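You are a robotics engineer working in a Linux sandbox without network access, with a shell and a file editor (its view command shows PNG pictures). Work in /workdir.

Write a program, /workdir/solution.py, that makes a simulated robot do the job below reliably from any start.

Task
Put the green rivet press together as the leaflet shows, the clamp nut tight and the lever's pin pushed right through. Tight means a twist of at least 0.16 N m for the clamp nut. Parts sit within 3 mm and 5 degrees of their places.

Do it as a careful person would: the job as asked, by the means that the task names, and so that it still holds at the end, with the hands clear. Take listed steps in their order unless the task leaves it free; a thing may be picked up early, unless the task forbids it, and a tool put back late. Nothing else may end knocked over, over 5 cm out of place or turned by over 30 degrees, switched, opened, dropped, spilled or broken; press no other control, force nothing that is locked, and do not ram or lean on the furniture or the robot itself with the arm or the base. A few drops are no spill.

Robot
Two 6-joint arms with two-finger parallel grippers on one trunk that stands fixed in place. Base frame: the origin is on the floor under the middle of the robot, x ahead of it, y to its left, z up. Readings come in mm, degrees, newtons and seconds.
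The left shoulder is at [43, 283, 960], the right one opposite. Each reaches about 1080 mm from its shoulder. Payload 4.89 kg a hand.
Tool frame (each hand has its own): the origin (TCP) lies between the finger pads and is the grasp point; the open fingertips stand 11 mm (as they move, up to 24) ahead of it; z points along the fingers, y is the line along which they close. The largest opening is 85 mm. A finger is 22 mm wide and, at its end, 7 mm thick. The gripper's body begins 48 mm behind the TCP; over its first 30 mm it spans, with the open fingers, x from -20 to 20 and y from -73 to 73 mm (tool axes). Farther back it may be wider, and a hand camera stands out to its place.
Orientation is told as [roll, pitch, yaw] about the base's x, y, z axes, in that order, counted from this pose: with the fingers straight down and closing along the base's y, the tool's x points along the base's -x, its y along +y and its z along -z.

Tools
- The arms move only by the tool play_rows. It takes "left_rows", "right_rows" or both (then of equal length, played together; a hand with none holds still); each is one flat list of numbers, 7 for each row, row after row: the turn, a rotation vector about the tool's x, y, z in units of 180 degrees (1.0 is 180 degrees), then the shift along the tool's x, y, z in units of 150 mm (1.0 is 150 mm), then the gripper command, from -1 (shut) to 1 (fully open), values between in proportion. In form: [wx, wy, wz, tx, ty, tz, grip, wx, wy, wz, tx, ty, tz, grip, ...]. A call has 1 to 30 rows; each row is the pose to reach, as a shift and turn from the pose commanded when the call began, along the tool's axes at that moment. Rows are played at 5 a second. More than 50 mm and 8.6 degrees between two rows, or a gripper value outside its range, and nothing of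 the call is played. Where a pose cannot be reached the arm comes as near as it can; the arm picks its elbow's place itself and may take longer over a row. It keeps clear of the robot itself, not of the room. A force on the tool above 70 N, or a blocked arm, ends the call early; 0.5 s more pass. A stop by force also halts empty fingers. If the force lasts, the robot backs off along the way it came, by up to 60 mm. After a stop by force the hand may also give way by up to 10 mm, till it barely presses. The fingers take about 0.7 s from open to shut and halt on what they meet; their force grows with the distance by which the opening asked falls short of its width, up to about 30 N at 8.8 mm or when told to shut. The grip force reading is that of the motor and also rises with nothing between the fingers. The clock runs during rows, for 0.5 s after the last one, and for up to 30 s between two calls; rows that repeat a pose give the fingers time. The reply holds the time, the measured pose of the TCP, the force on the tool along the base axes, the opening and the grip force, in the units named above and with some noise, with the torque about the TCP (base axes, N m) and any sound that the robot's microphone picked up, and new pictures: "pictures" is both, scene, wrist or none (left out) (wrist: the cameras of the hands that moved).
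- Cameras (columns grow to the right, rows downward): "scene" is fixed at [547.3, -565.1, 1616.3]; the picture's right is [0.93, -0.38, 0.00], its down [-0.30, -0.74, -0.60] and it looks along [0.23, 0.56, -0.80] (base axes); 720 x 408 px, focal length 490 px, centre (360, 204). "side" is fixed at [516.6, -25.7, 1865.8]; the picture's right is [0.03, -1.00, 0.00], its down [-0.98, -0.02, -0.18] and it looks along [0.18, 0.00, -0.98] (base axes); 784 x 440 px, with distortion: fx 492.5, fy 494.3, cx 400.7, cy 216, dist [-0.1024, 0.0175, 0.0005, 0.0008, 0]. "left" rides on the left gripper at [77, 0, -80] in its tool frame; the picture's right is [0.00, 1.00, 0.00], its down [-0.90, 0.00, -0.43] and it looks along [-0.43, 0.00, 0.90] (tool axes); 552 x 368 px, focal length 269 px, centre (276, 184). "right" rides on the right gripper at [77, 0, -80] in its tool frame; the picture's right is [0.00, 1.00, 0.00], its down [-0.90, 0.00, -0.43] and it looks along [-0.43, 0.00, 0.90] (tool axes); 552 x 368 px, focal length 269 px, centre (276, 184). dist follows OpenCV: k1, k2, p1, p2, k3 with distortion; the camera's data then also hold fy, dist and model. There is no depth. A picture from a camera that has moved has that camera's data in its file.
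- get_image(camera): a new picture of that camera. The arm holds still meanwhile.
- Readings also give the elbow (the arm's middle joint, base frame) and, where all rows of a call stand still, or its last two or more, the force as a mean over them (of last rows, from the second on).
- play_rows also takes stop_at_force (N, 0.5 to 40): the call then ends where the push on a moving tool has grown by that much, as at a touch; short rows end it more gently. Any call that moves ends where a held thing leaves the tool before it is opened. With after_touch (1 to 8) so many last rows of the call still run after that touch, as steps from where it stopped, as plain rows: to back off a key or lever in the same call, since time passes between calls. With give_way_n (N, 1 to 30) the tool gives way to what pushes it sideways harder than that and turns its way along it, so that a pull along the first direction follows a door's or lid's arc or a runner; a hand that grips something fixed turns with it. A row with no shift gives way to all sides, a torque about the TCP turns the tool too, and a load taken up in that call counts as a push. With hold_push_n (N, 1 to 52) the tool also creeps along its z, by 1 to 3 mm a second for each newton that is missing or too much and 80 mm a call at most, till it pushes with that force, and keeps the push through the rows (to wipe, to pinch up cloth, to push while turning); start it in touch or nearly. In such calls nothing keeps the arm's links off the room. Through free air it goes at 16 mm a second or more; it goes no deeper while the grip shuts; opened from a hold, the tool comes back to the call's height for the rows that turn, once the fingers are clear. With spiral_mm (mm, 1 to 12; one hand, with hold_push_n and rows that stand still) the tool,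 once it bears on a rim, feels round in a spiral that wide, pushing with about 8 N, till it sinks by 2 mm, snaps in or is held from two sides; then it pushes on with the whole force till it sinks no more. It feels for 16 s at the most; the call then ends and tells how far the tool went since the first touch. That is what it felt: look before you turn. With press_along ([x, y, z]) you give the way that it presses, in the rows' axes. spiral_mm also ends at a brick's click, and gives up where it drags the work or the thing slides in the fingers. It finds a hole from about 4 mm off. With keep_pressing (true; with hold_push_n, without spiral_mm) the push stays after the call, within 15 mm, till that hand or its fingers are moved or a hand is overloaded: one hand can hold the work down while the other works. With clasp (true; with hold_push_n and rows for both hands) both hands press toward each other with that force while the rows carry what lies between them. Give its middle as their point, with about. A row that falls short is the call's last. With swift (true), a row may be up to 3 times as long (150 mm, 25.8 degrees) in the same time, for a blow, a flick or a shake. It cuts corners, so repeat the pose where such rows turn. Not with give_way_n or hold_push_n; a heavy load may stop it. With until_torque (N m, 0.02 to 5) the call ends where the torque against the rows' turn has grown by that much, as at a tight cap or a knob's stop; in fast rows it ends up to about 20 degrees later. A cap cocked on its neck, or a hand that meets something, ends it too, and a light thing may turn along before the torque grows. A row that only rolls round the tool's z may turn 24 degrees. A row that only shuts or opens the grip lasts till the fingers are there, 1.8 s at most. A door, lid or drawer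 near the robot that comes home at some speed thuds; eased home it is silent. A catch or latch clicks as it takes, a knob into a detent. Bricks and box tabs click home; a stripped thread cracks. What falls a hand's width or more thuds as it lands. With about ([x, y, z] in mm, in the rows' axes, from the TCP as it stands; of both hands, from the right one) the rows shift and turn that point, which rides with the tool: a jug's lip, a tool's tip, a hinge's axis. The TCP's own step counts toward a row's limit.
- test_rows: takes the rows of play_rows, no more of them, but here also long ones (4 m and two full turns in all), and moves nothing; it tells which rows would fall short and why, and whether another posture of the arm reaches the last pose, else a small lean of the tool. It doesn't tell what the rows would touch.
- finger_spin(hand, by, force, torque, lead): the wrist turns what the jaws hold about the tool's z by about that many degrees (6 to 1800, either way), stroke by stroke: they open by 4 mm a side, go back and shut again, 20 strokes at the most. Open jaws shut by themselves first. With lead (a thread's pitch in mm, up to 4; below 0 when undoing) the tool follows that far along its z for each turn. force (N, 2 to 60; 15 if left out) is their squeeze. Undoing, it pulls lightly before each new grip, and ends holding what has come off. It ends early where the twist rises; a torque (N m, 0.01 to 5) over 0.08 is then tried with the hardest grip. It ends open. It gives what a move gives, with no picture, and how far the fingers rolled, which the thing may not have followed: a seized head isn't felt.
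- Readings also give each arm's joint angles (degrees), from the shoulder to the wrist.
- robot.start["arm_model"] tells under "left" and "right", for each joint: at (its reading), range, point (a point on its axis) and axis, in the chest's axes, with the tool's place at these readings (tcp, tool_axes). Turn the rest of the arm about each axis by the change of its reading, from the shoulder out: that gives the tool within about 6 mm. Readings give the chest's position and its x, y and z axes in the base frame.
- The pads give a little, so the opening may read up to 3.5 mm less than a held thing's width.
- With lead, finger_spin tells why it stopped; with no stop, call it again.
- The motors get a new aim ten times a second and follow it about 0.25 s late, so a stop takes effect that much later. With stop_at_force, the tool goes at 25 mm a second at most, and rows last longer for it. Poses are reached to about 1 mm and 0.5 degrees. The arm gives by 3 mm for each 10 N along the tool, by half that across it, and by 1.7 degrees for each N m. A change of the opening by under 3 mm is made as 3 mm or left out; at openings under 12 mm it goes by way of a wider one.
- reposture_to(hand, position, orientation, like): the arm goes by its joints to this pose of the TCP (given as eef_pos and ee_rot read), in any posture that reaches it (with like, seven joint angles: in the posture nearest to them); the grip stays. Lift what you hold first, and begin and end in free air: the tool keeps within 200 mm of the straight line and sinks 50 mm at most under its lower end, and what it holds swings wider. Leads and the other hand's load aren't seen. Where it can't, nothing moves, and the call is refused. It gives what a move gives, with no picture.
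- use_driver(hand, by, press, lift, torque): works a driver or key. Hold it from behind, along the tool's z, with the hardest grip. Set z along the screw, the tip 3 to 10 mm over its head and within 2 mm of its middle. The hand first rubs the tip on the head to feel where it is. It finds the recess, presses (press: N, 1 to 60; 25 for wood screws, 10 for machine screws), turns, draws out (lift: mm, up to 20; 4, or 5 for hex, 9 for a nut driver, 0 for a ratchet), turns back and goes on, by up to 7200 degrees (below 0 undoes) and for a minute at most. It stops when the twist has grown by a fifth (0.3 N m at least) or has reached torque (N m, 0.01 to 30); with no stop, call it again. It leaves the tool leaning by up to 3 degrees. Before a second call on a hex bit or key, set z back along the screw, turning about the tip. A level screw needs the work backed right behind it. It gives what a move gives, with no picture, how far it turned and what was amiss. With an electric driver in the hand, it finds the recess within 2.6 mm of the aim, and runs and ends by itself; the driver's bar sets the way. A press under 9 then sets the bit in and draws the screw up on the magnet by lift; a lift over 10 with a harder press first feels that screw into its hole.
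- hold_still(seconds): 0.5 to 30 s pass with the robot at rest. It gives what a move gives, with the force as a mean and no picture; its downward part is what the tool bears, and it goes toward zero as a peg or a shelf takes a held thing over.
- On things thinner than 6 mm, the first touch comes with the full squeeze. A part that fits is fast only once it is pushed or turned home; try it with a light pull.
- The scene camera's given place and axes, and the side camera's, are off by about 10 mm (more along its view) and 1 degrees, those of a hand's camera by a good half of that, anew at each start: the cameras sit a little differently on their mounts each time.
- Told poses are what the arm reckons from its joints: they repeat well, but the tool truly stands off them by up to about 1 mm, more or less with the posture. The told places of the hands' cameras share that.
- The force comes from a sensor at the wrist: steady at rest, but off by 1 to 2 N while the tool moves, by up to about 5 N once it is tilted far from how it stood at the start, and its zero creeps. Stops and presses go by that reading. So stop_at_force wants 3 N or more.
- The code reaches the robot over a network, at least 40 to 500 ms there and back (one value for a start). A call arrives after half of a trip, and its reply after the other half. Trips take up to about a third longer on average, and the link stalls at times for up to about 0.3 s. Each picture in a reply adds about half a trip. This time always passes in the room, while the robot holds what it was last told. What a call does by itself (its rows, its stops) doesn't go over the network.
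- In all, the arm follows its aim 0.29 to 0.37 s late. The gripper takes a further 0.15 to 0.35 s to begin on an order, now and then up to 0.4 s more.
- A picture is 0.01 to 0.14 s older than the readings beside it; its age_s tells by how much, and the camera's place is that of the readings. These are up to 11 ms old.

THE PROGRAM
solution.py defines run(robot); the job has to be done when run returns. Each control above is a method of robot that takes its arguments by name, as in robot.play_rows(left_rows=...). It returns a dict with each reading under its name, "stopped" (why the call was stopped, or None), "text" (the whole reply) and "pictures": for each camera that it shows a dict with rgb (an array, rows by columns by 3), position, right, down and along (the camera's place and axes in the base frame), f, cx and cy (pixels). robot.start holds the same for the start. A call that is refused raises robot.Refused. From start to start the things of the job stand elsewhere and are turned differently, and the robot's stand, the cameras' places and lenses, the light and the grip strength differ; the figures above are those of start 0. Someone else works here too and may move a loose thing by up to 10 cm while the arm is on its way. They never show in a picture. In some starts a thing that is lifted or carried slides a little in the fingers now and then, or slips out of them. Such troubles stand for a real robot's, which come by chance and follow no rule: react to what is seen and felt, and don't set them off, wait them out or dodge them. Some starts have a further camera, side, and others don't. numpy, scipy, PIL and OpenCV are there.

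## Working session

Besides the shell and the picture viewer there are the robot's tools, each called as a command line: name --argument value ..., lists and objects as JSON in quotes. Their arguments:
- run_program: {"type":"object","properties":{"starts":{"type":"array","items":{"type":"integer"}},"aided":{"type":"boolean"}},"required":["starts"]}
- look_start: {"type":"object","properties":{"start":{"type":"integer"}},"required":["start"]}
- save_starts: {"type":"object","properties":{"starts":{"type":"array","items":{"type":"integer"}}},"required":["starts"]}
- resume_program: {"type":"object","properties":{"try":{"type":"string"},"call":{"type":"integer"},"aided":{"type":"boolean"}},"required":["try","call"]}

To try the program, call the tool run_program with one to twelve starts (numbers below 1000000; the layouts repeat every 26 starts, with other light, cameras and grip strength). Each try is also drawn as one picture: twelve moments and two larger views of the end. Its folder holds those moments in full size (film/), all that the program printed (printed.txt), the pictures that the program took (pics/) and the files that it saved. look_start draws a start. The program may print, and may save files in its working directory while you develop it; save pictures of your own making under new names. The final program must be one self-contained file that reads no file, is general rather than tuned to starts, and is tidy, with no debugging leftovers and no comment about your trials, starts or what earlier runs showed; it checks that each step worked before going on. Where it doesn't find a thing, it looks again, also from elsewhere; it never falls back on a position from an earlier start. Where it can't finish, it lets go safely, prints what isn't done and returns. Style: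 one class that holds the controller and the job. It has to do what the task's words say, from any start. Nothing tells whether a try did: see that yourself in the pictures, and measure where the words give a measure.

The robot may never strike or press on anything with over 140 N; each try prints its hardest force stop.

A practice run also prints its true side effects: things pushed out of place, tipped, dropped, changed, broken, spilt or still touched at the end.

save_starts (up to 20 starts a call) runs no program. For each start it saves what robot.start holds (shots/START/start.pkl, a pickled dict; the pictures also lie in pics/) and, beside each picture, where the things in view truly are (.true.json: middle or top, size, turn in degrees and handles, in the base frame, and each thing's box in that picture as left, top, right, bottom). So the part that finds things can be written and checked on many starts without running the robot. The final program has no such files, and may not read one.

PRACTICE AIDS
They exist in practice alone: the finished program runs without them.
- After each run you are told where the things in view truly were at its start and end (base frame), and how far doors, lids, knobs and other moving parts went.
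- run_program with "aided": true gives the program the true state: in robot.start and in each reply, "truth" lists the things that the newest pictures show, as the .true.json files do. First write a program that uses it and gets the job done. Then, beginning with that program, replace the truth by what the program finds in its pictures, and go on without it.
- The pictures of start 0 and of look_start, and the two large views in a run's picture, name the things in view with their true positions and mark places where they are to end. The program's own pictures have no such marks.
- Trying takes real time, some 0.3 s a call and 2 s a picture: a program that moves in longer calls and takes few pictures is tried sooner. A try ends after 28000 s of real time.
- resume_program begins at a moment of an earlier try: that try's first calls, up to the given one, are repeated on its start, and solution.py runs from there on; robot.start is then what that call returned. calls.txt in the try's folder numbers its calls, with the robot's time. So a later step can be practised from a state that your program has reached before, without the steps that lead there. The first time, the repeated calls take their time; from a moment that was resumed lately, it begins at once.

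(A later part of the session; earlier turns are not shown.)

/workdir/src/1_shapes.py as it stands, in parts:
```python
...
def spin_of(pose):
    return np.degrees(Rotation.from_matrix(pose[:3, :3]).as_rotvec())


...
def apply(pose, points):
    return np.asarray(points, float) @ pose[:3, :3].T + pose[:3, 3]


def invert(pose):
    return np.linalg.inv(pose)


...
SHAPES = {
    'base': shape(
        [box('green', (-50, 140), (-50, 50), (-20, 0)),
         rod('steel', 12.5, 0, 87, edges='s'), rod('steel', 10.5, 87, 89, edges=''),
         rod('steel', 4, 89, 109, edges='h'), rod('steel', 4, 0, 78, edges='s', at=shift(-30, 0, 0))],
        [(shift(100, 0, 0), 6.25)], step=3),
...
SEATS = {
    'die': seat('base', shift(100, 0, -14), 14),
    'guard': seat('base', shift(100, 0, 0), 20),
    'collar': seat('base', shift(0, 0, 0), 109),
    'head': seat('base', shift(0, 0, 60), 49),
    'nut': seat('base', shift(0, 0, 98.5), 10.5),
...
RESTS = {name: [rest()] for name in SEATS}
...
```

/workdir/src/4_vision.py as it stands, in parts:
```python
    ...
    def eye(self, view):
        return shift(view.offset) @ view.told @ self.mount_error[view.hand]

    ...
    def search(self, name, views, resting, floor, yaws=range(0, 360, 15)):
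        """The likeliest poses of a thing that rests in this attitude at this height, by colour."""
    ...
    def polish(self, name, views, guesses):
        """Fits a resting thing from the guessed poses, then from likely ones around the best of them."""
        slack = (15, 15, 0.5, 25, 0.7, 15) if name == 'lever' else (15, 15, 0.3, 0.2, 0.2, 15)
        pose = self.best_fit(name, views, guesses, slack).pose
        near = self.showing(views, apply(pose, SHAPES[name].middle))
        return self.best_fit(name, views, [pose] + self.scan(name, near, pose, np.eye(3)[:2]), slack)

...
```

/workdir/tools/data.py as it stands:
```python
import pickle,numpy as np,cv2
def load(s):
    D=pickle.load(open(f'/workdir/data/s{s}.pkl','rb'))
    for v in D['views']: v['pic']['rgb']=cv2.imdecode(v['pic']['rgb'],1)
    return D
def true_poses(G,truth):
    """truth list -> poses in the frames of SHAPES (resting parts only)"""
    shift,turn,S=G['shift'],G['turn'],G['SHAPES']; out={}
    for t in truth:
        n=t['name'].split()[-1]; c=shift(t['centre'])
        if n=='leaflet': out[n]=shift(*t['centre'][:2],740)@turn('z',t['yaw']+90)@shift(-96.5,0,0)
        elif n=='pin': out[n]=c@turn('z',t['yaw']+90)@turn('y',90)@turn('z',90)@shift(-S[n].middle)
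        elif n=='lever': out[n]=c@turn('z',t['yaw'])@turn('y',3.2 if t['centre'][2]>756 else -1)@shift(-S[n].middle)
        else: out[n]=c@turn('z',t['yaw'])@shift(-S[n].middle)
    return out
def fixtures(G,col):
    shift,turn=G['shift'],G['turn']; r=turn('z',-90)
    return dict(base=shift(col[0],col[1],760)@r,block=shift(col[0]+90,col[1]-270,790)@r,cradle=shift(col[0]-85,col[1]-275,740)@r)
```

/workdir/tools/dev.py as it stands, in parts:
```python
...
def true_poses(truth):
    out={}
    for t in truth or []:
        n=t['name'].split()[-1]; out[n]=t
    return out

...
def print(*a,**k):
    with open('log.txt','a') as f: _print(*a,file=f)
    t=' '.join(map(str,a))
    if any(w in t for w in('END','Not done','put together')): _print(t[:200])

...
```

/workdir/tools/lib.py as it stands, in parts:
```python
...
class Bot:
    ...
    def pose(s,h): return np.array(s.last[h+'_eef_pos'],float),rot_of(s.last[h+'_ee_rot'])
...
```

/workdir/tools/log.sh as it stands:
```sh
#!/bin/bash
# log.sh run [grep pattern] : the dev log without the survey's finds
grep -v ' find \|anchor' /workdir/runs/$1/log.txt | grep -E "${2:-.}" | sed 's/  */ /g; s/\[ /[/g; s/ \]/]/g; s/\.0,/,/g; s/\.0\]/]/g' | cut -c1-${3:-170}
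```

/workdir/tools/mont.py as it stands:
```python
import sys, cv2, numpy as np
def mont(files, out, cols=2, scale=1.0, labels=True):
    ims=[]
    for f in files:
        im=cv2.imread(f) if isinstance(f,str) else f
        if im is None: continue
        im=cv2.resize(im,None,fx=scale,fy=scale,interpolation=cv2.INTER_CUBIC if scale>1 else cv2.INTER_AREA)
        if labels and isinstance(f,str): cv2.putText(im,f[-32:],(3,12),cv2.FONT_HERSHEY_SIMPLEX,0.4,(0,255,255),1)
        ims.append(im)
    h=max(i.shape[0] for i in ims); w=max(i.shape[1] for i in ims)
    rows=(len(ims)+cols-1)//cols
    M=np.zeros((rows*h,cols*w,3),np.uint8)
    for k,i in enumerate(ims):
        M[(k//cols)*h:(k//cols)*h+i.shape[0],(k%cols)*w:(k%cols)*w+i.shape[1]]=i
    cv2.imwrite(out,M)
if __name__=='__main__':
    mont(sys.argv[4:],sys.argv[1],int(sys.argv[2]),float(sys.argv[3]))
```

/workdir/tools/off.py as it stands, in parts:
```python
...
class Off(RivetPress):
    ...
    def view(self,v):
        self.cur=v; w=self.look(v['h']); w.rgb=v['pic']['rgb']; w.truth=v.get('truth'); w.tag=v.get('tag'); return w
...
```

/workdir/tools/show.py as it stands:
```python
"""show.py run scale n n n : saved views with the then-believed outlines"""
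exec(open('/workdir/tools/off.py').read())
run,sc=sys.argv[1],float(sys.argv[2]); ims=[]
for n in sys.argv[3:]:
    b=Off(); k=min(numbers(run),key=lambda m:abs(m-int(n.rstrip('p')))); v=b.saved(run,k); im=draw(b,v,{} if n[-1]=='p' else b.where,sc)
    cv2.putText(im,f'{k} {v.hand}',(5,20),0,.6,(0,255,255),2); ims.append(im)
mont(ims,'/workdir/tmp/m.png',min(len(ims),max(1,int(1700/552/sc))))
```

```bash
        finally: s.say(f'  push {name} left {(s.tool(hand)[:3,3]-p[:3,3]+w)@unit(w):.1f} calls {s.robot.n-n}',s.reply[hand+'_ft_force'])
    def stir(s,hand): s.say('  STIR',s.tool(s.other(hand))[:3,3]); super().stir(hand)
    def look_across(s,hand,name):
        t=time.time(); super().look_across(hand,name); s.say('  ACROSS',name,s.reply[hand+'_eef_pos'],s.reply[hand+'_ee_rot'],f'{time.time()-t:.0f}s')
    def pin_standoff(s,hand):
        r=super().pin_standoff(hand); s.say(f'  standoff {r:.1f}',s.err('pin',s.where['pin'])); return r
    def lose(s,name): s.say('  LOSE',name,s.err(name,s.where[name])); super().lose(name)
    def best_fit(s,*a,**k):
        s.lastbest=super().best_fit(*a,**k); return s.lastbest
""")
sub("""    def off_place(s,name,views):
        r=super().off_place(name,views); s.say(f'  off_place {name} {r:.1f} sup {s.lastfit.support:.2f}',s.err(name,s.where[name])); return r
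    def recover(s):
        s.say('TROUBLE',traceback.format_exc().strip().split('\\n')[-1]); super().recover()
    def survey(s):
        if 'base' not in s.where or len(s.where)<10:
            super().survey(); s.say('base',s.where['base'][:3,3],f"{bearing(s.where['base'][:3,0]):.2f}")
    def attempt(s,step,*a):
""","""    def sits(s,name,views,goal):
        r=super().sits(name,views,goal); f=s.lastbest; m=SHAPES[name].middle
        s.say(f'  sits {name} {r} {apply(f.pose,m)-apply(goal,m)} sup {f.support:.2f} col {f.colour:.2f}',s.err(name,f.pose)); return r
    def find_base(s):
        super().find_base(); s.say('base',s.where['base'][:3,3],f"{bearing(s.where['base'][:3,0]):.2f}")
    def attempt(s,title,step,*a):
""")
sub("if k not in('robot','reply')}","if k not in('robot','reply','troubles','views')}")
sub("        return super().attempt(step,*a)","""        def logged(*a):
            try: step(*a)
            except Exception as e: s.say('TROUBLE',repr(e)[:150],[f.name for f in traceback.extract_tb(e.__traceback__)][-4:]); raise
        return super().attempt(title,logged,*a)""")
sub("b.reply=robot.start\n","b.reply=robot.start; b.troubles=RuntimeError,ValueError,robot.Refused; b.views=[]\n        if not hasattr(b,'handled'): b.handled=set(); b.last_seen={}; b.done+=['finding the base','finding the parts']\n")
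open(f,'w').write(s)
f='/workdir/tools/off.py'; s=open(f).read()
sub("self.held={}; self.done=[]","self.held={}; self.done=[]; self.handled=set(); self.last_seen={}")
open(f,'w').write(s)
f='/workdir/tmp/t2.py'; s=open(f).read()
sub("f=b.find(n,V)","f=b.find(n,V) if n in SEATS else b.find_fixture(n,V)")
open(f,'w').write(s)
E
tools/build.sh dev runs/023_start0/state0501.pkl; (timeout 560 python tmp/t2.py 0 2 4 6 8 10 12 14 16 18 > tmp/a.txt 2>&1 &  timeout 560 python tmp/t2.py 1 3 5 7 9 11 13 15 17 19 > tmp/b.txt 2>&1; wait); cat tmp/a.txt tmp/b.txt
```

```text
1571 solution.py
 0 hea 61/75 lev 53/87 col 63/92 gua 57/69 **99,0 spr 61/85 nut 66/85 die 41/64 ram 53/69 pin 44/84 blo 56/78 cra 40/55 33s
 2 hea 59/75 lev 61/81 col 64/81 gua 72/87 spr 50/75 nut 66/58 die 41/66 ram 70/62 pin 45/63 blo 51/59 cra 47/49 33s
 4 hea 76/79 lev 77/74 **10,-0 col 60/64 gua 67/79 spr 61/66 nut 61/65 die 39/47 ram 47/67 pin 58/66 blo 52/56 cra 43/72 32s
 6 hea 72/86 lev 56/67 col 67/73 gua 66/89 spr 64/77 nut 61/87 die 33/64 ram 67/76 pin 37/74 blo 52/60 cra 18/47 **863,0 30s
 8 hea 77/86 lev 69/62 col 56/89 gua 65/94 spr 58/69 nut 70/76 die 24/56 ram 78/83 pin 44/82 blo 49/84 cra 16/33 **966,0 33s
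10 hea 74/84 lev 54/87 col 62/87 gua 65/93 spr 45/71 nut 70/71 die 39/71 ram 51/78 pin 43/67 blo 57/67 cra 41/50 **869,-0 35s
12 hea 62/72 lev 71/71 **14,-0 col 67/93 gua 63/88 spr 54/57 nut 61/66 die 26/71 ram 72/74 pin 35/66 blo 55/71 cra 32/70 37s
14 hea 57/77 lev 56/83 col 59/69 gua 63/92 spr 52/80 nut 58/83 die 38/56 ram 73/78 pin 32/72 blo 49/69 cra 36/63 36s
16 hea 53/53 lev 61/90 col 58/67 gua 62/79 spr 64/58 nut 60/71 die 38/68 ram 74/70 pin 48/78 blo 51/72 cra 17/28 **615,-5 40s
18 hea 59/85 lev 78/77 **16,0 col 67/88 gua 69/91 spr 55/68 nut 68/77 die 35/68 ram 57/76 pin 52/78 blo 51/81 cra 41/61 36s
 1 hea 42/47 **1,-180 lev 53/65 col 61/66 gua 64/61 spr 57/59 nut 66/80 die 36/58 ram 78/81 pin 37/51 blo 52/65 cra 44/38 33s
 3 hea 59/85 lev 62/68 col 60/82 gua 69/83 spr 59/60 nut 78/61 die 30/53 ram 77/75 pin 52/66 blo 52/55 cra 24/44 **608,-0 33s
 5 hea 62/89 lev 65/84 col 63/72 gua 53/34 **3,0 spr 58/70 nut 67/78 die 34/73 ram 75/60 pin 36/64 blo 53/72 cra 43/69 30s
 7 hea 65/86 lev 65/77 col 64/85 gua 64/93 spr 55/63 nut 74/83 die 42/77 ram 87/82 pin 41/79 blo 54/81 cra 17/8 **875,-3 31s
 9 hea 55/81 lev 64/81 col 61/81 gua 69/86 spr 70/76 nut 62/70 die 46/53 ram 79/74 pin 35/69 blo 54/71 cra 44/82 33s
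11 hea 41/46 **1,180 lev 60/76 col 61/77 gua 66/87 spr 43/62 nut 63/80 die 36/72 ram 51/74 pin 41/60 blo 52/69 cra 10/35 **395,4 34s
13 hea 69/82 lev 55/64 col 66/92 gua 66/91 spr 65/69 nut 63/85 die 27/18 **140,0 ram 67/77 pin 40/71 blo 28/28 **58,-180 cra 47/58 35s
15 hea 64/83 lev 49/81 col 64/85 gua 74/88 spr 67/83 nut 74/74 die 34/60 ram 55/69 pin 52/60 blo 51/72 cra 41/55 34s
17 hea 65/88 lev 58/78 col 68/85 gua 69/89 spr 68/79 nut 70/70 die 38/77 ram 66/81 pin 55/63 blo 47/68 cra 37/60 39s
19 hea 47/69 lev 66/77 **5,0 col 62/53 gua 65/91 spr 51/43 nut 52/76 die 26/63 ram 52/39 pin 31/57 blo 56/59 cra 42/50 38s
```

```bash
cd /workdir && export OMP_NUM_THREADS=1 OPENBLAS_NUM_THREADS=1 && cat > tmp/t10.py <<'E'
exec(open('/workdir/tools/off.py').read())
CAL=pickle.load(open('data/cal.pkl','rb')); ims=[]
n=sys.argv[1]
for s in map(int,sys.argv[2:]):
    D=load(s); b=Off(); b.where['base'],b.mount_error,b.bench=CAL[s]
    A=[b.view(v) for v in D['views']]; cal=[v for v in A if v.tag=='cal']; V=A[:4]+cal[2::5]+[v for v in A if v.tag==n]
    P={**fixtures(G,D['col']),**true_poses(G,[t for v in D['views'][::-1] for t in v['truth']])}
    b.where['leaflet']=P['leaflet']; m=SHAPES[n].middle
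    if n=='cradle':
        b.where.update({k:P[k] for k in P if k not in('base',n)}); V=A[:4]+cal[2::5]+[v for v in A if v.tag in SEATS]
        print(s,'true',P[n][:2,3],[ (g[:2,3].round()) for g in b.search(n,V,np.eye(4),b.bench.high,[-90])]); f=b.polish(n,V,[P[n]]); print('   from truth',round(f.support,2),round(f.colour,2),f.pose[:3,3]-P[n][:3,3]); continue
    for r,h in RESTS[n]:
        g=b.search(n,V,r,b.bench.high+h); f=b.polish(n,V,g)
        print(s,round(f.support,2),round(f.colour,2),round(f.worth,3),apply(invert(P[n]),apply(f.pose,m))-m,spin_of(invert(P[n])@f.pose),[(apply(invert(P[n]),apply(x,m))-m)[0].round() for x in g])
    f=b.polish(n,V,[P[n]]); print('   from truth',round(f.support,2),round(f.colour,2),round(f.worth,3),apply(invert(P[n]),apply(f.pose,m))-m,'z',apply(P[n],m)[2])
E
(python tmp/t10.py lever 4 12 18 19 > tmp/a.txt 2>&1 & (python tmp/t10.py head 1 11; python tmp/t10.py cradle 3 6 7 8 10 11 16) > tmp/b.txt 2>&1; wait); cat tmp/a.txt tmp/b.txt
```

```text
4 0.74 0.77 0.471 [10.   0.4 -1.3] [ 2.   1.1 -0.2] [np.float64(11.0), np.float64(27.0), np.float64(119.0), np.float64(118.0)]
4 0.35 0.5 0.075 [105.1   0.5   2.4] [ -5.6  19.7 178.7] [np.float64(10.0), np.float64(21.0), np.float64(117.0), np.float64(132.0)]
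   from truth 0.8 0.56 0.426 [ 1.3  0.3 -0.9] z 753.0
12 0.71 0.71 0.41 [13.6 -0.  -0.2] [-0.1 -0.7 -0.2] [np.float64(14.0), np.float64(118.0), np.float64(126.0), np.float64(31.0)]
12 0.53 0.55 0.187 [135.9   0.4   4.2] [   4.1  -10.7 -179.2] [np.float64(15.0), np.float64(129.0), np.float64(129.0), np.float64(114.0)]
   from truth 0.79 0.45 0.348 [ 0.3 -0.  -0.3] z 751.0
18 0.77 0.78 0.519 [16.  -0.2 -0.5] [ 1.3 -0.5  0. ] [np.float64(14.0), np.float64(27.0), np.float64(128.0), np.float64(116.0)]
18 0.52 0.65 0.199 [24.3 -0.9  6.7] [-3.2  5.2  0.8] [np.float64(15.0), np.float64(129.0), np.float64(28.0), np.float64(142.0)]
   from truth 0.86 0.57 0.494 [ 0.5 -0.3 -0.5] z 751.0
19 0.46 0.5 0.125 [ 0.4 -0.2 -6.1] [-8.2 -5.   0.2] [np.float64(7.0), np.float64(5.0), np.float64(37.0), np.float64(116.0)]
19 0.77 0.66 0.455 [ 5.3  0.5 -0.4] [-1.1 -1.2  0.1] [np.float64(8.0), np.float64(8.0), np.float64(36.0), np.float64(130.0)]
   from truth 0.77 0.65 0.448 [ 5.2  0.5 -0.4] z 758.0
1 0.47 0.42 0.115 [-0.1  1.   0.5] [  -0.1   -0.1 -179.7] [np.float64(-10.0), np.float64(23.0), np.float64(48.0), np.float64(-34.0)]
   from truth 0.77 0.4 0.296 [-0.1  0.9  0.3] z 786.0
11 0.46 0.41 0.106 [-0.1  0.6  0.2] [  0.1  -0.1 179.9] [np.float64(-6.0), np.float64(-1.0), np.float64(26.0), np.float64(-69.0)]
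   from truth 0.8 0.42 0.333 [0.1 0.6 0.1] z 786.0
3 true [705. -75.] [array([713., -76.]), array([757.,   1.]), array([1286., -185.]), array([1293.,  -44.])]
   from truth 0.62 0.3 [-0.5 -0.5  0.2]
6 true [ 705. -225.] [array([1057.,  143.]), array([1253.,  443.]), array([1253.,  515.]), array([1263., -281.])]
   from truth 0.73 0.47 [-0.   0.5  0.3]
7 true [ 705. -175.] [array([1263.,  422.]), array([1058.,  309.]), array([1264.,  482.]), array([1264.,  456.])]
   from truth 0.54 0.36 [ 0.2 -0.5 -0.5]
8 true [705. -75.] [array([1283.,  659.]), array([1282.,  686.]), array([1283.,  641.]), array([1261.,  532.])]
   from truth 0.77 0.37 [-0.3  0.3  0.1]
10 true [ 705. -125.] [array([1286.,  542.]), array([ 733., -125.]), array([1267.,  467.]), array([1266.,  432.])]
   from truth 0.74 0.44 [-0.1  1.2 -0.1]
11 true [ 705. -175.] [array([1265.,  344.]), array([1070.,  -24.]), array([1265.,  390.]), array([1280.,  359.])]
   from truth 0.73 0.35 [-0.5 -0.1 -0. ]
16 true [ 705. -175.] [array([1285., -249.]), array([1283., -184.]), array([1283., -222.]), array([1285., -272.])]
   from truth 0.79 0.4 [-0.3  0.3  0.8]
```

resume_program --try "runs/023_start0" --call 501 --aided true

```text
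start 0: the program ran to its end; ended at 1648 s after 224 calls; force stops 0; side effects: none; picture: runs/024_start0/film.png
truly, at the start (base frame, mm): brass rivet die middle [880.0, -170.0, 793.0], turned -90.0 degrees; die guard middle [939.0, 460.0, 749.0], turned 9.0 degrees; column collar middle [800.0, 231.0, 770.0], turned -59.0 degrees; press head middle [663.0, 202.0, 786.0], turned 111.0 degrees; return spring middle [640.0, -183.0, 755.0], turned 106.0 degrees; press ram middle [892.0, 88.0, 787.0], turned -140.0 degrees; press lever middle [705.0, -210.0, 758.0], turned -90.0 degrees; pivot pin middle [894.0, -302.0, 748.0], turned -79.0 degrees; clamp nut middle [1026.0, 346.0, 748.0], turned 59.0 degrees
truly, at the end (base frame, mm): brass rivet die middle [790.0, 0.0, 763.0], turned -45.0 degrees; die guard middle [790.0, 0.0, 769.0], turned 5.0 degrees; column collar middle [790.0, 100.0, 790.0], turned -90.0 degrees; press head middle [791.0, 61.0, 866.0], turned -90.0 degrees; return spring middle [791.0, 0.0, 864.0], turned -164.0 degrees; press ram middle [791.0, 0.0, 844.0], turned 145.0 degrees; press lever middle [791.0, -67.0, 897.0], turned -90.0 degrees; pivot pin middle [781.0, 36.0, 901.0], turned -89.0 degrees; clamp nut middle [790.0, 100.0, 858.0], turned 15.0 degrees
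The press is put together.
[725 1648s] END ['die', 'guard', 'collar', 'head', 'nut', 'tightening', 'spring', 'ram', 'finding the base', 'finding the parts', 'lever', 'pin', 'lever'] cpu 50
```

```bash
cd /workdir; tools/log.sh 024_start0 . 190; cat runs/024_start0/printed.txt | cut -c1-200
```

```text
[502 1208s] STEP hang_lever cpu 1
[502 1208s] plan lever right cost 6.1 open 41 w 23.4 pick [705.3 -265.6 773.] yaw 88 lean 20 -> [793.2 -111.4 926.1] yaw -269 lean 20 1s
[502 1208s] plan pin none 0s
[502 1208s] plan pin right cost 4.6 open 27 w 18 pick [869.2 -307.3 769.9] yaw 13 lean 20 -> [615. 30. 770.4] yaw 0 lean 20 2s
[502 1208s] plan pin left cost 4.3 open 36 w 18 pick [617.1 30. 770.4] yaw 0 lean 15 -> [758.7 37. 925.7] yaw 1 lean 15 2s
[508 1229s] polish pin col 0.51 sup 0.81 err [0.4 0.4 -0.2] true [894, -302, 748] yaw -79 tilt 90
[512 1235s] polish pin col 0.47 sup 0.82 err [0.9 0.6 -0.2] true [894, -302, 748] yaw -79 tilt 90
[520 1247s] hold pin gap 17.9 shift [-0.5 0.3 -0.2] turn [-0. 0.1 -0.1] sup 0.81 err [1.5 0.6 0.1] true [894, -302, 793] yaw -79 tilt 90
[524 1255s] hold pin gap 17.9 shift [-0.5 0.3 -0.2] turn [-0. 0. -0.1] sup 0.82 err [1.4 0.6 0.4] true [639, 29, 803] yaw -90 tilt 90
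[529 1266s] plan pin left cost 4.4 open 36 w 18 pick [617.7 30.3 770.1] yaw 0 lean 15 -> [758.8 37. 925.7] yaw 1 lean 15 2s
[537 1288s] polish pin col 0.42 sup 0.81 err [-0.1 0.3 -0.] true [639, 30, 748] yaw -89 tilt 90
[540 1292s] polish pin col 0.38 sup 0.78 err [0.5 0.5 -0.1] true [639, 30, 748] yaw -89 tilt 90
[546 1302s] hold pin gap 17.9 shift [0. 0.3 0.1] turn [-0. 0. -0.1] sup 0.69 err [0.6 0.3 -0.1] true [639, 30, 792] yaw -89 tilt 90
[546 1302s] plan lever right cost 6.1 open 41 w 23.4 pick [705.3 -265.6 773.] yaw 88 lean 20 -> [793.2 -111.4 926.1] yaw -269 lean 20 1s
[554 1322s] polish lever col 0.58 sup 0.69 err [0.6 -6.2 -4.9] true [705, -210, 758] yaw -90 tilt 3
[557 1326s] polish lever col 0.55 sup 0.67 err [0.5 -0.6 -4.6] true [705, -210, 758] yaw -90 tilt 3
[563 1336s] hold lever gap 23.9 shift [-0.5 -0.3 -2.9] turn [0.1 -1.7 0.3] sup 0.70 DOUBT err [0.2 -1.2 -1.5] true [705, -209, 803] yaw -90 tilt 3
[569 1350s] ACROSS lever [789.3, 34, 1003.1] [0, -39.8, 45.3] 10s
[571 1350s] head [-0.6 -0.4 60.] [-0.1 0.5 1.2] sup 0.68 err [-0.9 0.8 0.2] true [791, 61, 866] yaw -89 tilt 1
[571 1350s] hold lever gap 23.9 shift [-0.8 0.1 -2.1] turn [-0. -1.4 -0.] sup 0.59 err [0.7 -0.6 0.7] true [792, -64, 935] yaw -89 tilt 4
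[572 1354s] correct lever 8.53 [-0. -0.1 -3.2] [-1.9 -0.3 0.5]
[574 1354s] head [-0.6 -0.4 60.] [-0. 0.4 1.2] sup 0.65 err [-0.9 0.8 0.3] true [791, 61, 866] yaw -89 tilt 1
[574 1354s] hold lever gap 23.9 shift [0.3 -0.1 0.7] turn [-0. 0.6 0.] sup 0.52 err [0. -0.4 -0.] true [792, -65, 930] yaw -88 tilt 4
[575 1357s] correct lever 2.29 [0.1 0.1 0.8] [0.5 -0. -0.2]
[577 1357s] head [-0.8 -0.2 60.] [-0.1 0.3 1.3] sup 0.58 err [-0.6 1. 0.3] true [791, 61, 866] yaw -89 tilt 1
[577 1357s] hold lever gap 23.9 shift [0.1 -0. 0.2] turn [-0. 0.1 0.] sup 0.51 err [0.2 -0.4 0.9] true [792, -65, 930] yaw -88 tilt 4
[578 1360s] correct lever 1.91 [0.9 0.5 0.1] [0.5 -0. 0.]
[580 1360s] head [-0.7 -0.3 60.1] [-0.1 0.3 1.3] sup 0.59 err [-0.6 1. 0.4] true [791, 61, 866] yaw -89 tilt 1
[580 1360s] hold lever gap 23.9 shift [0. -0. 0.1] turn [-0. 0.1 0.] sup 0.48 err [0.5 -0.5 0.7] true [793, -64, 931] yaw -88 tilt 4
[581 1363s] correct lever 1.01 [-0.5 -0.2 0.] [-0.3 -0.2 0.]
[582 1367s] push lever left 0.7 calls 1 [0.7, 0.2, -1.2]
[584 1367s] head [-0.8 -0.4 59.8] [-0. 0.5 1.3] sup 0.64 err [-0.8 0.9 0.] true [791, 61, 866] yaw -89 tilt 1
[584 1367s] hold lever gap 23.6 shift [-1.3 -0.1 -3.8] turn [0. -6.3 0.2] sup 0.58 err [0. -0.3 0.2] true [793, -64, 910] yaw -89 tilt 8
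[584 1367s] TROUBLE RuntimeError('the lever does not go into the fork') ['logged', 'hang_lever']
lever: the lever does not go into the fork
[595 1392s] ACROSS lever [786.6, 35.2, 1000.2] [-0.1, -39.6, 30] 9s
[597 1392s] head [-0.2 0.1 59.9] [0. 0.6 1.3] sup 0.72 err [-0.4 0.2 0.] true [791, 61, 866] yaw -89 tilt 1
[597 1392s] hold lever gap 23.6 shift [0.1 -0. 0.4] turn [-0. 0.1 0.] sup 0.45 err [0.4 0.1 -0.3] true [792, -65, 931] yaw -89 tilt 5
[598 1395s] correct lever 1.87 [0.7 -1.2 -0.6] [0.5 -0.3 0.2]
[600 1395s] head [-0.2 0.1 59.9] [0. 0.7 1.2] sup 0.72 err [-0.5 0.1 0.] true [791, 61, 866] yaw -89 tilt 1
[600 1395s] hold lever gap 23.6 shift [0.1 0. 0.6] turn [-0. 0.4 -0.] sup 0.44 err [0.6 -0.3 -0.8] true [792, -66, 931] yaw -88 tilt 4
[601 1398s] correct lever 1.28 [0. 0.1 -0.1] [0.3 0.5 -0.3]
[603 1398s] head [-0.2 0.1 59.9] [-0. 0.7 1.2] sup 0.71 err [-0.5 0.1 0.] true [791, 61, 866] yaw -89 tilt 1
[603 1398s] hold lever gap 23.6 shift [0. -0. -0.1] turn [-0. 0. 0.] sup 0.46 err [0.2 0. -0.] true [793, -66, 930] yaw -89 tilt 5
[604 1402s] correct lever 1.15 [-0.3 -0.2 0.2] [0.3 -0. 0.1]
[605 1406s] push lever left 0.4 calls 1 [1.1, -0.7, -0.8]
[607 1406s] head [-0.3 0. 59.9] [0. 0.6 1.2] sup 0.68 err [-0.5 0.3 0.] true [791, 61, 866] yaw -89 tilt 1
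[607 1406s] hold lever gap 23.6 shift [-1.3 0.1 -8.5] turn [-0. -8.7 -0.] sup 0.43 err [-0.1 -0.5 4.6] true [793, -66, 909] yaw -89 tilt 10
[607 1406s] TROUBLE RuntimeError('the lever does not go into the fork') ['logged', 'hang_lever']
lever: the lever does not go into the fork
[621 1435s] ACROSS lever [790.3, 41, 1000.9] [0.4, -40.2, -90.2] 11s
[623 1435s] head [-0.1 0.4 60.1] [0.1 0.4 0.8] sup 0.68 err [-0.4 0.3 0.4] true [791, 61, 866] yaw -89 tilt 1
[623 1435s] hold lever gap 23.6 shift [0.2 -0.3 3.] turn [-0. 1.3 0.2] sup 0.60 err [0.7 0.1 1.9] true [792, -66, 926] yaw -88 tilt 7
[624 1439s] correct lever 5.18 [-1.2 0.1 2.9] [0.8 -0.3 -0.5]
[626 1439s] head [-0. 0.6 60.1] [0.1 0.3 0.7] sup 0.66 err [-0.4 0.3 0.5] true [791, 61, 866] yaw -89 tilt 1
[626 1439s] hold lever gap 23.6 shift [-0. 0. -0.1] turn [-0. 0. -0.] sup 0.59 err [0.4 0.3 1.5] true [792, -66, 930] yaw -89 tilt 7
[627 1442s] correct lever 0.96 [-0.8 0.2 0.2] [0. -0. -0.1]
[629 1447s] push lever left 1.4 calls 2 [0.5, 0.2, 0.3]
[631 1447s] head [-0.1 0.4 60.] [0.1 0.4 0.8] sup 0.66 err [-0.5 0.3 0.3] true [791, 61, 866] yaw -89 tilt 1
[631 1447s] hold lever gap 23.6 shift [-0.1 -0.2 -5.2] turn [-0.1 -7.1 0.1] sup 0.60 err [0.2 -0.5 1.8] true [792, -65, 910] yaw -89 tilt 11
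[631 1447s] TROUBLE RuntimeError('the lever does not go into the fork') ['logged', 'hang_lever']
lever: the lever does not go into the fork
[640 1471s] hold pin gap 17.9 shift [0. 0.3 0.2] turn [-0. 0.2 -0.1] sup 0.74 err [0.9 0.6 -0.1] true [638, 30, 803] yaw -89 tilt 89
[651 1497s] hold lever gap 23.6 shift [0. 0.1 0.] turn [-0. -0. -0.] sup 0.56 err [1.2 0.7 2.1] true [704, -211, 806] yaw -90 tilt 5
[656 1509s] plan lever right cost 3.5 open 28 w 10 pick [706. -206.2 779.7] yaw 89 lean 15 -> [791.8 -61.3 926.4] yaw -269 lean 15 1s
[656 1509s] plan pin left cost 4.3 open 36 w 18 pick [617.2 30.2 770.2] yaw 0 lean 15 -> [758.2 36.5 924.] yaw 1 lean 15 2s
[664 1530s] polish pin col 0.42 sup 0.77 err [0.1 0.4 0.2] true [639, 30, 748] yaw -90 tilt 90
[667 1535s] polish pin col 0.37 sup 0.85 err [0.2 0.2 0.] true [639, 30, 748] yaw -90 tilt 90
[673 1545s] hold pin gap 17.9 shift [-0.2 0.2 0.2] turn [0. -0. 0.1] sup 0.80 err [0.5 0.6 0.6] true [639, 30, 792] yaw -90 tilt 90
[673 1545s] plan lever right cost 3.5 open 28 w 10 pick [706. -206.2 779.7] yaw 89 lean 15 -> [791.8 -61.3 926.4] yaw -269 lean 15 1s
[680 1562s] polish lever col 0.42 sup 0.68 err [-0.7 3.7 -0.9] true [706, -210, 759] yaw -90 tilt 10
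[683 1567s] polish lever col 0.42 sup 0.76 err [-0.4 1.4 -0.9] true [706, -210, 759] yaw -90 tilt 10
[689 1577s] hold lever gap 9.9 shift [-0.2 0.3 -0.] turn [0. -0.1 0.1] sup 0.61 err [0.2 2.5 -0.7] true [705, -211, 804] yaw -90 tilt 13
[694 1590s] ACROSS lever [785.4, 36.9, 1001] [0.2, -40, -15.3] 8s
[696 1590s] head [-0.8 0.1 59.8] [0.1 0.4 1.] sup 0.65 err [-0.6 1. 0.1] true [791, 61, 866] yaw -89 tilt 1
[696 1590s] hold lever gap 9.9 shift [0.5 0.3 -2.3] turn [0.1 -3.2 0.2] sup 0.64 err [-0.5 0.7 2.] true [792, -68, 932] yaw -89 tilt 3
[697 1594s] correct lever 9.93 [0.7 3.5 -3.3] [-3.3 -0.2 0.1]
[699 1594s] head [-0.8 0.1 59.7] [0. 0.4 1.1] sup 0.65 err [-0.5 1. 0.] true [791, 61, 866] yaw -89 tilt 1
[699 1594s] hold lever gap 9.9 shift [-0. -0. -0.] turn [0. -0. 0.] sup 0.64 err [-0.5 1.2 2.] true [793, -66, 929] yaw -89 tilt 1
[700 1597s] correct lever 0.42 [-0. -0.1 -0.] [0.1 0.1 0.2]
[701 1601s] push lever left -0.5 calls 1 [0.6, 0.2, -3]
[703 1601s] head [-0.8 0.1 60.] [0.1 0.3 1.] sup 0.68 err [-0.6 1.1 0.4] true [791, 61, 866] yaw -89 tilt 1
[703 1601s] hold lever gap 9.9 shift [-0.4 0. -0.1] turn [0. -0.1 -0.1] sup 0.67 err [-0.8 1.1 1.5] true [793, -65, 903] yaw -89 tilt 1
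[704 1605s] correct lever 1.16 [-0.1 -0.5 0.6] [-0.2 0.1 -0.]
[707 1609s] head [-0.4 0.7 60.3] [0.1 0.6 0.9] sup 0.74 err [-0.1 0.5 0.5] true [791, 61, 866] yaw -89 tilt 1
[707 1609s] hold pin gap 17.9 shift [-0.1 0.1 0.1] turn [0. 0. 0.1] sup 0.81 err [0.8 0.5 -0.] true [742, 36, 902] yaw -89 tilt 90
[708 1611s] correct pin 0.49 [-0.4 0. 0.] [-0. 0.2 -0.]
[709 1617s] push pin left -3.6 calls 1 [-0.6, -1.9, -0.9]
[712 1620s] head [-0.3 0.7 60.4] [0. 0.5 1.8] sup 0.68 err [-0.5 0.4 0.6] true [792, 61, 866] yaw -88 tilt 1
[712 1620s] standoff -0.3 err [-0.2 1. 1.2] true [783, 36, 901] yaw -89 tilt 90
[714 1623s] head [-0.4 0.7 60.2] [0. 0.5 1.4] sup 0.69 err [0.3 0.4 0.4] true [791, 61, 866] yaw -89 tilt 1
[716 1625s] head [-0.1 0.7 60.2] [0. 0.5 0.2] sup 0.70 err [0.5 1.1 0.3] true [790, 60, 866] yaw -90 tilt 1
The press is put together.
[725 1648s] END ['die', 'guard', 'collar', 'head', 'nut', 'tightening', 'spring', 'ram', 'finding the base', 'finding the parts', 'lever', 'pin', 'lever'] cpu 50
The press is put together.
[725 1648s] END ['die', 'guard', 'collar', 'head', 'nut', 'tightening', 'spring', 'ram', 'finding the base', 'finding the parts', 'lever', 'pin', 'lever'] cpu 50
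```

```bash
cd /workdir && export OMP_NUM_THREADS=1 OPENBLAS_NUM_THREADS=1 && python tools/show.py 024_start0 1.5 579 580 698 699 707 712
```

```text
(no output)
```

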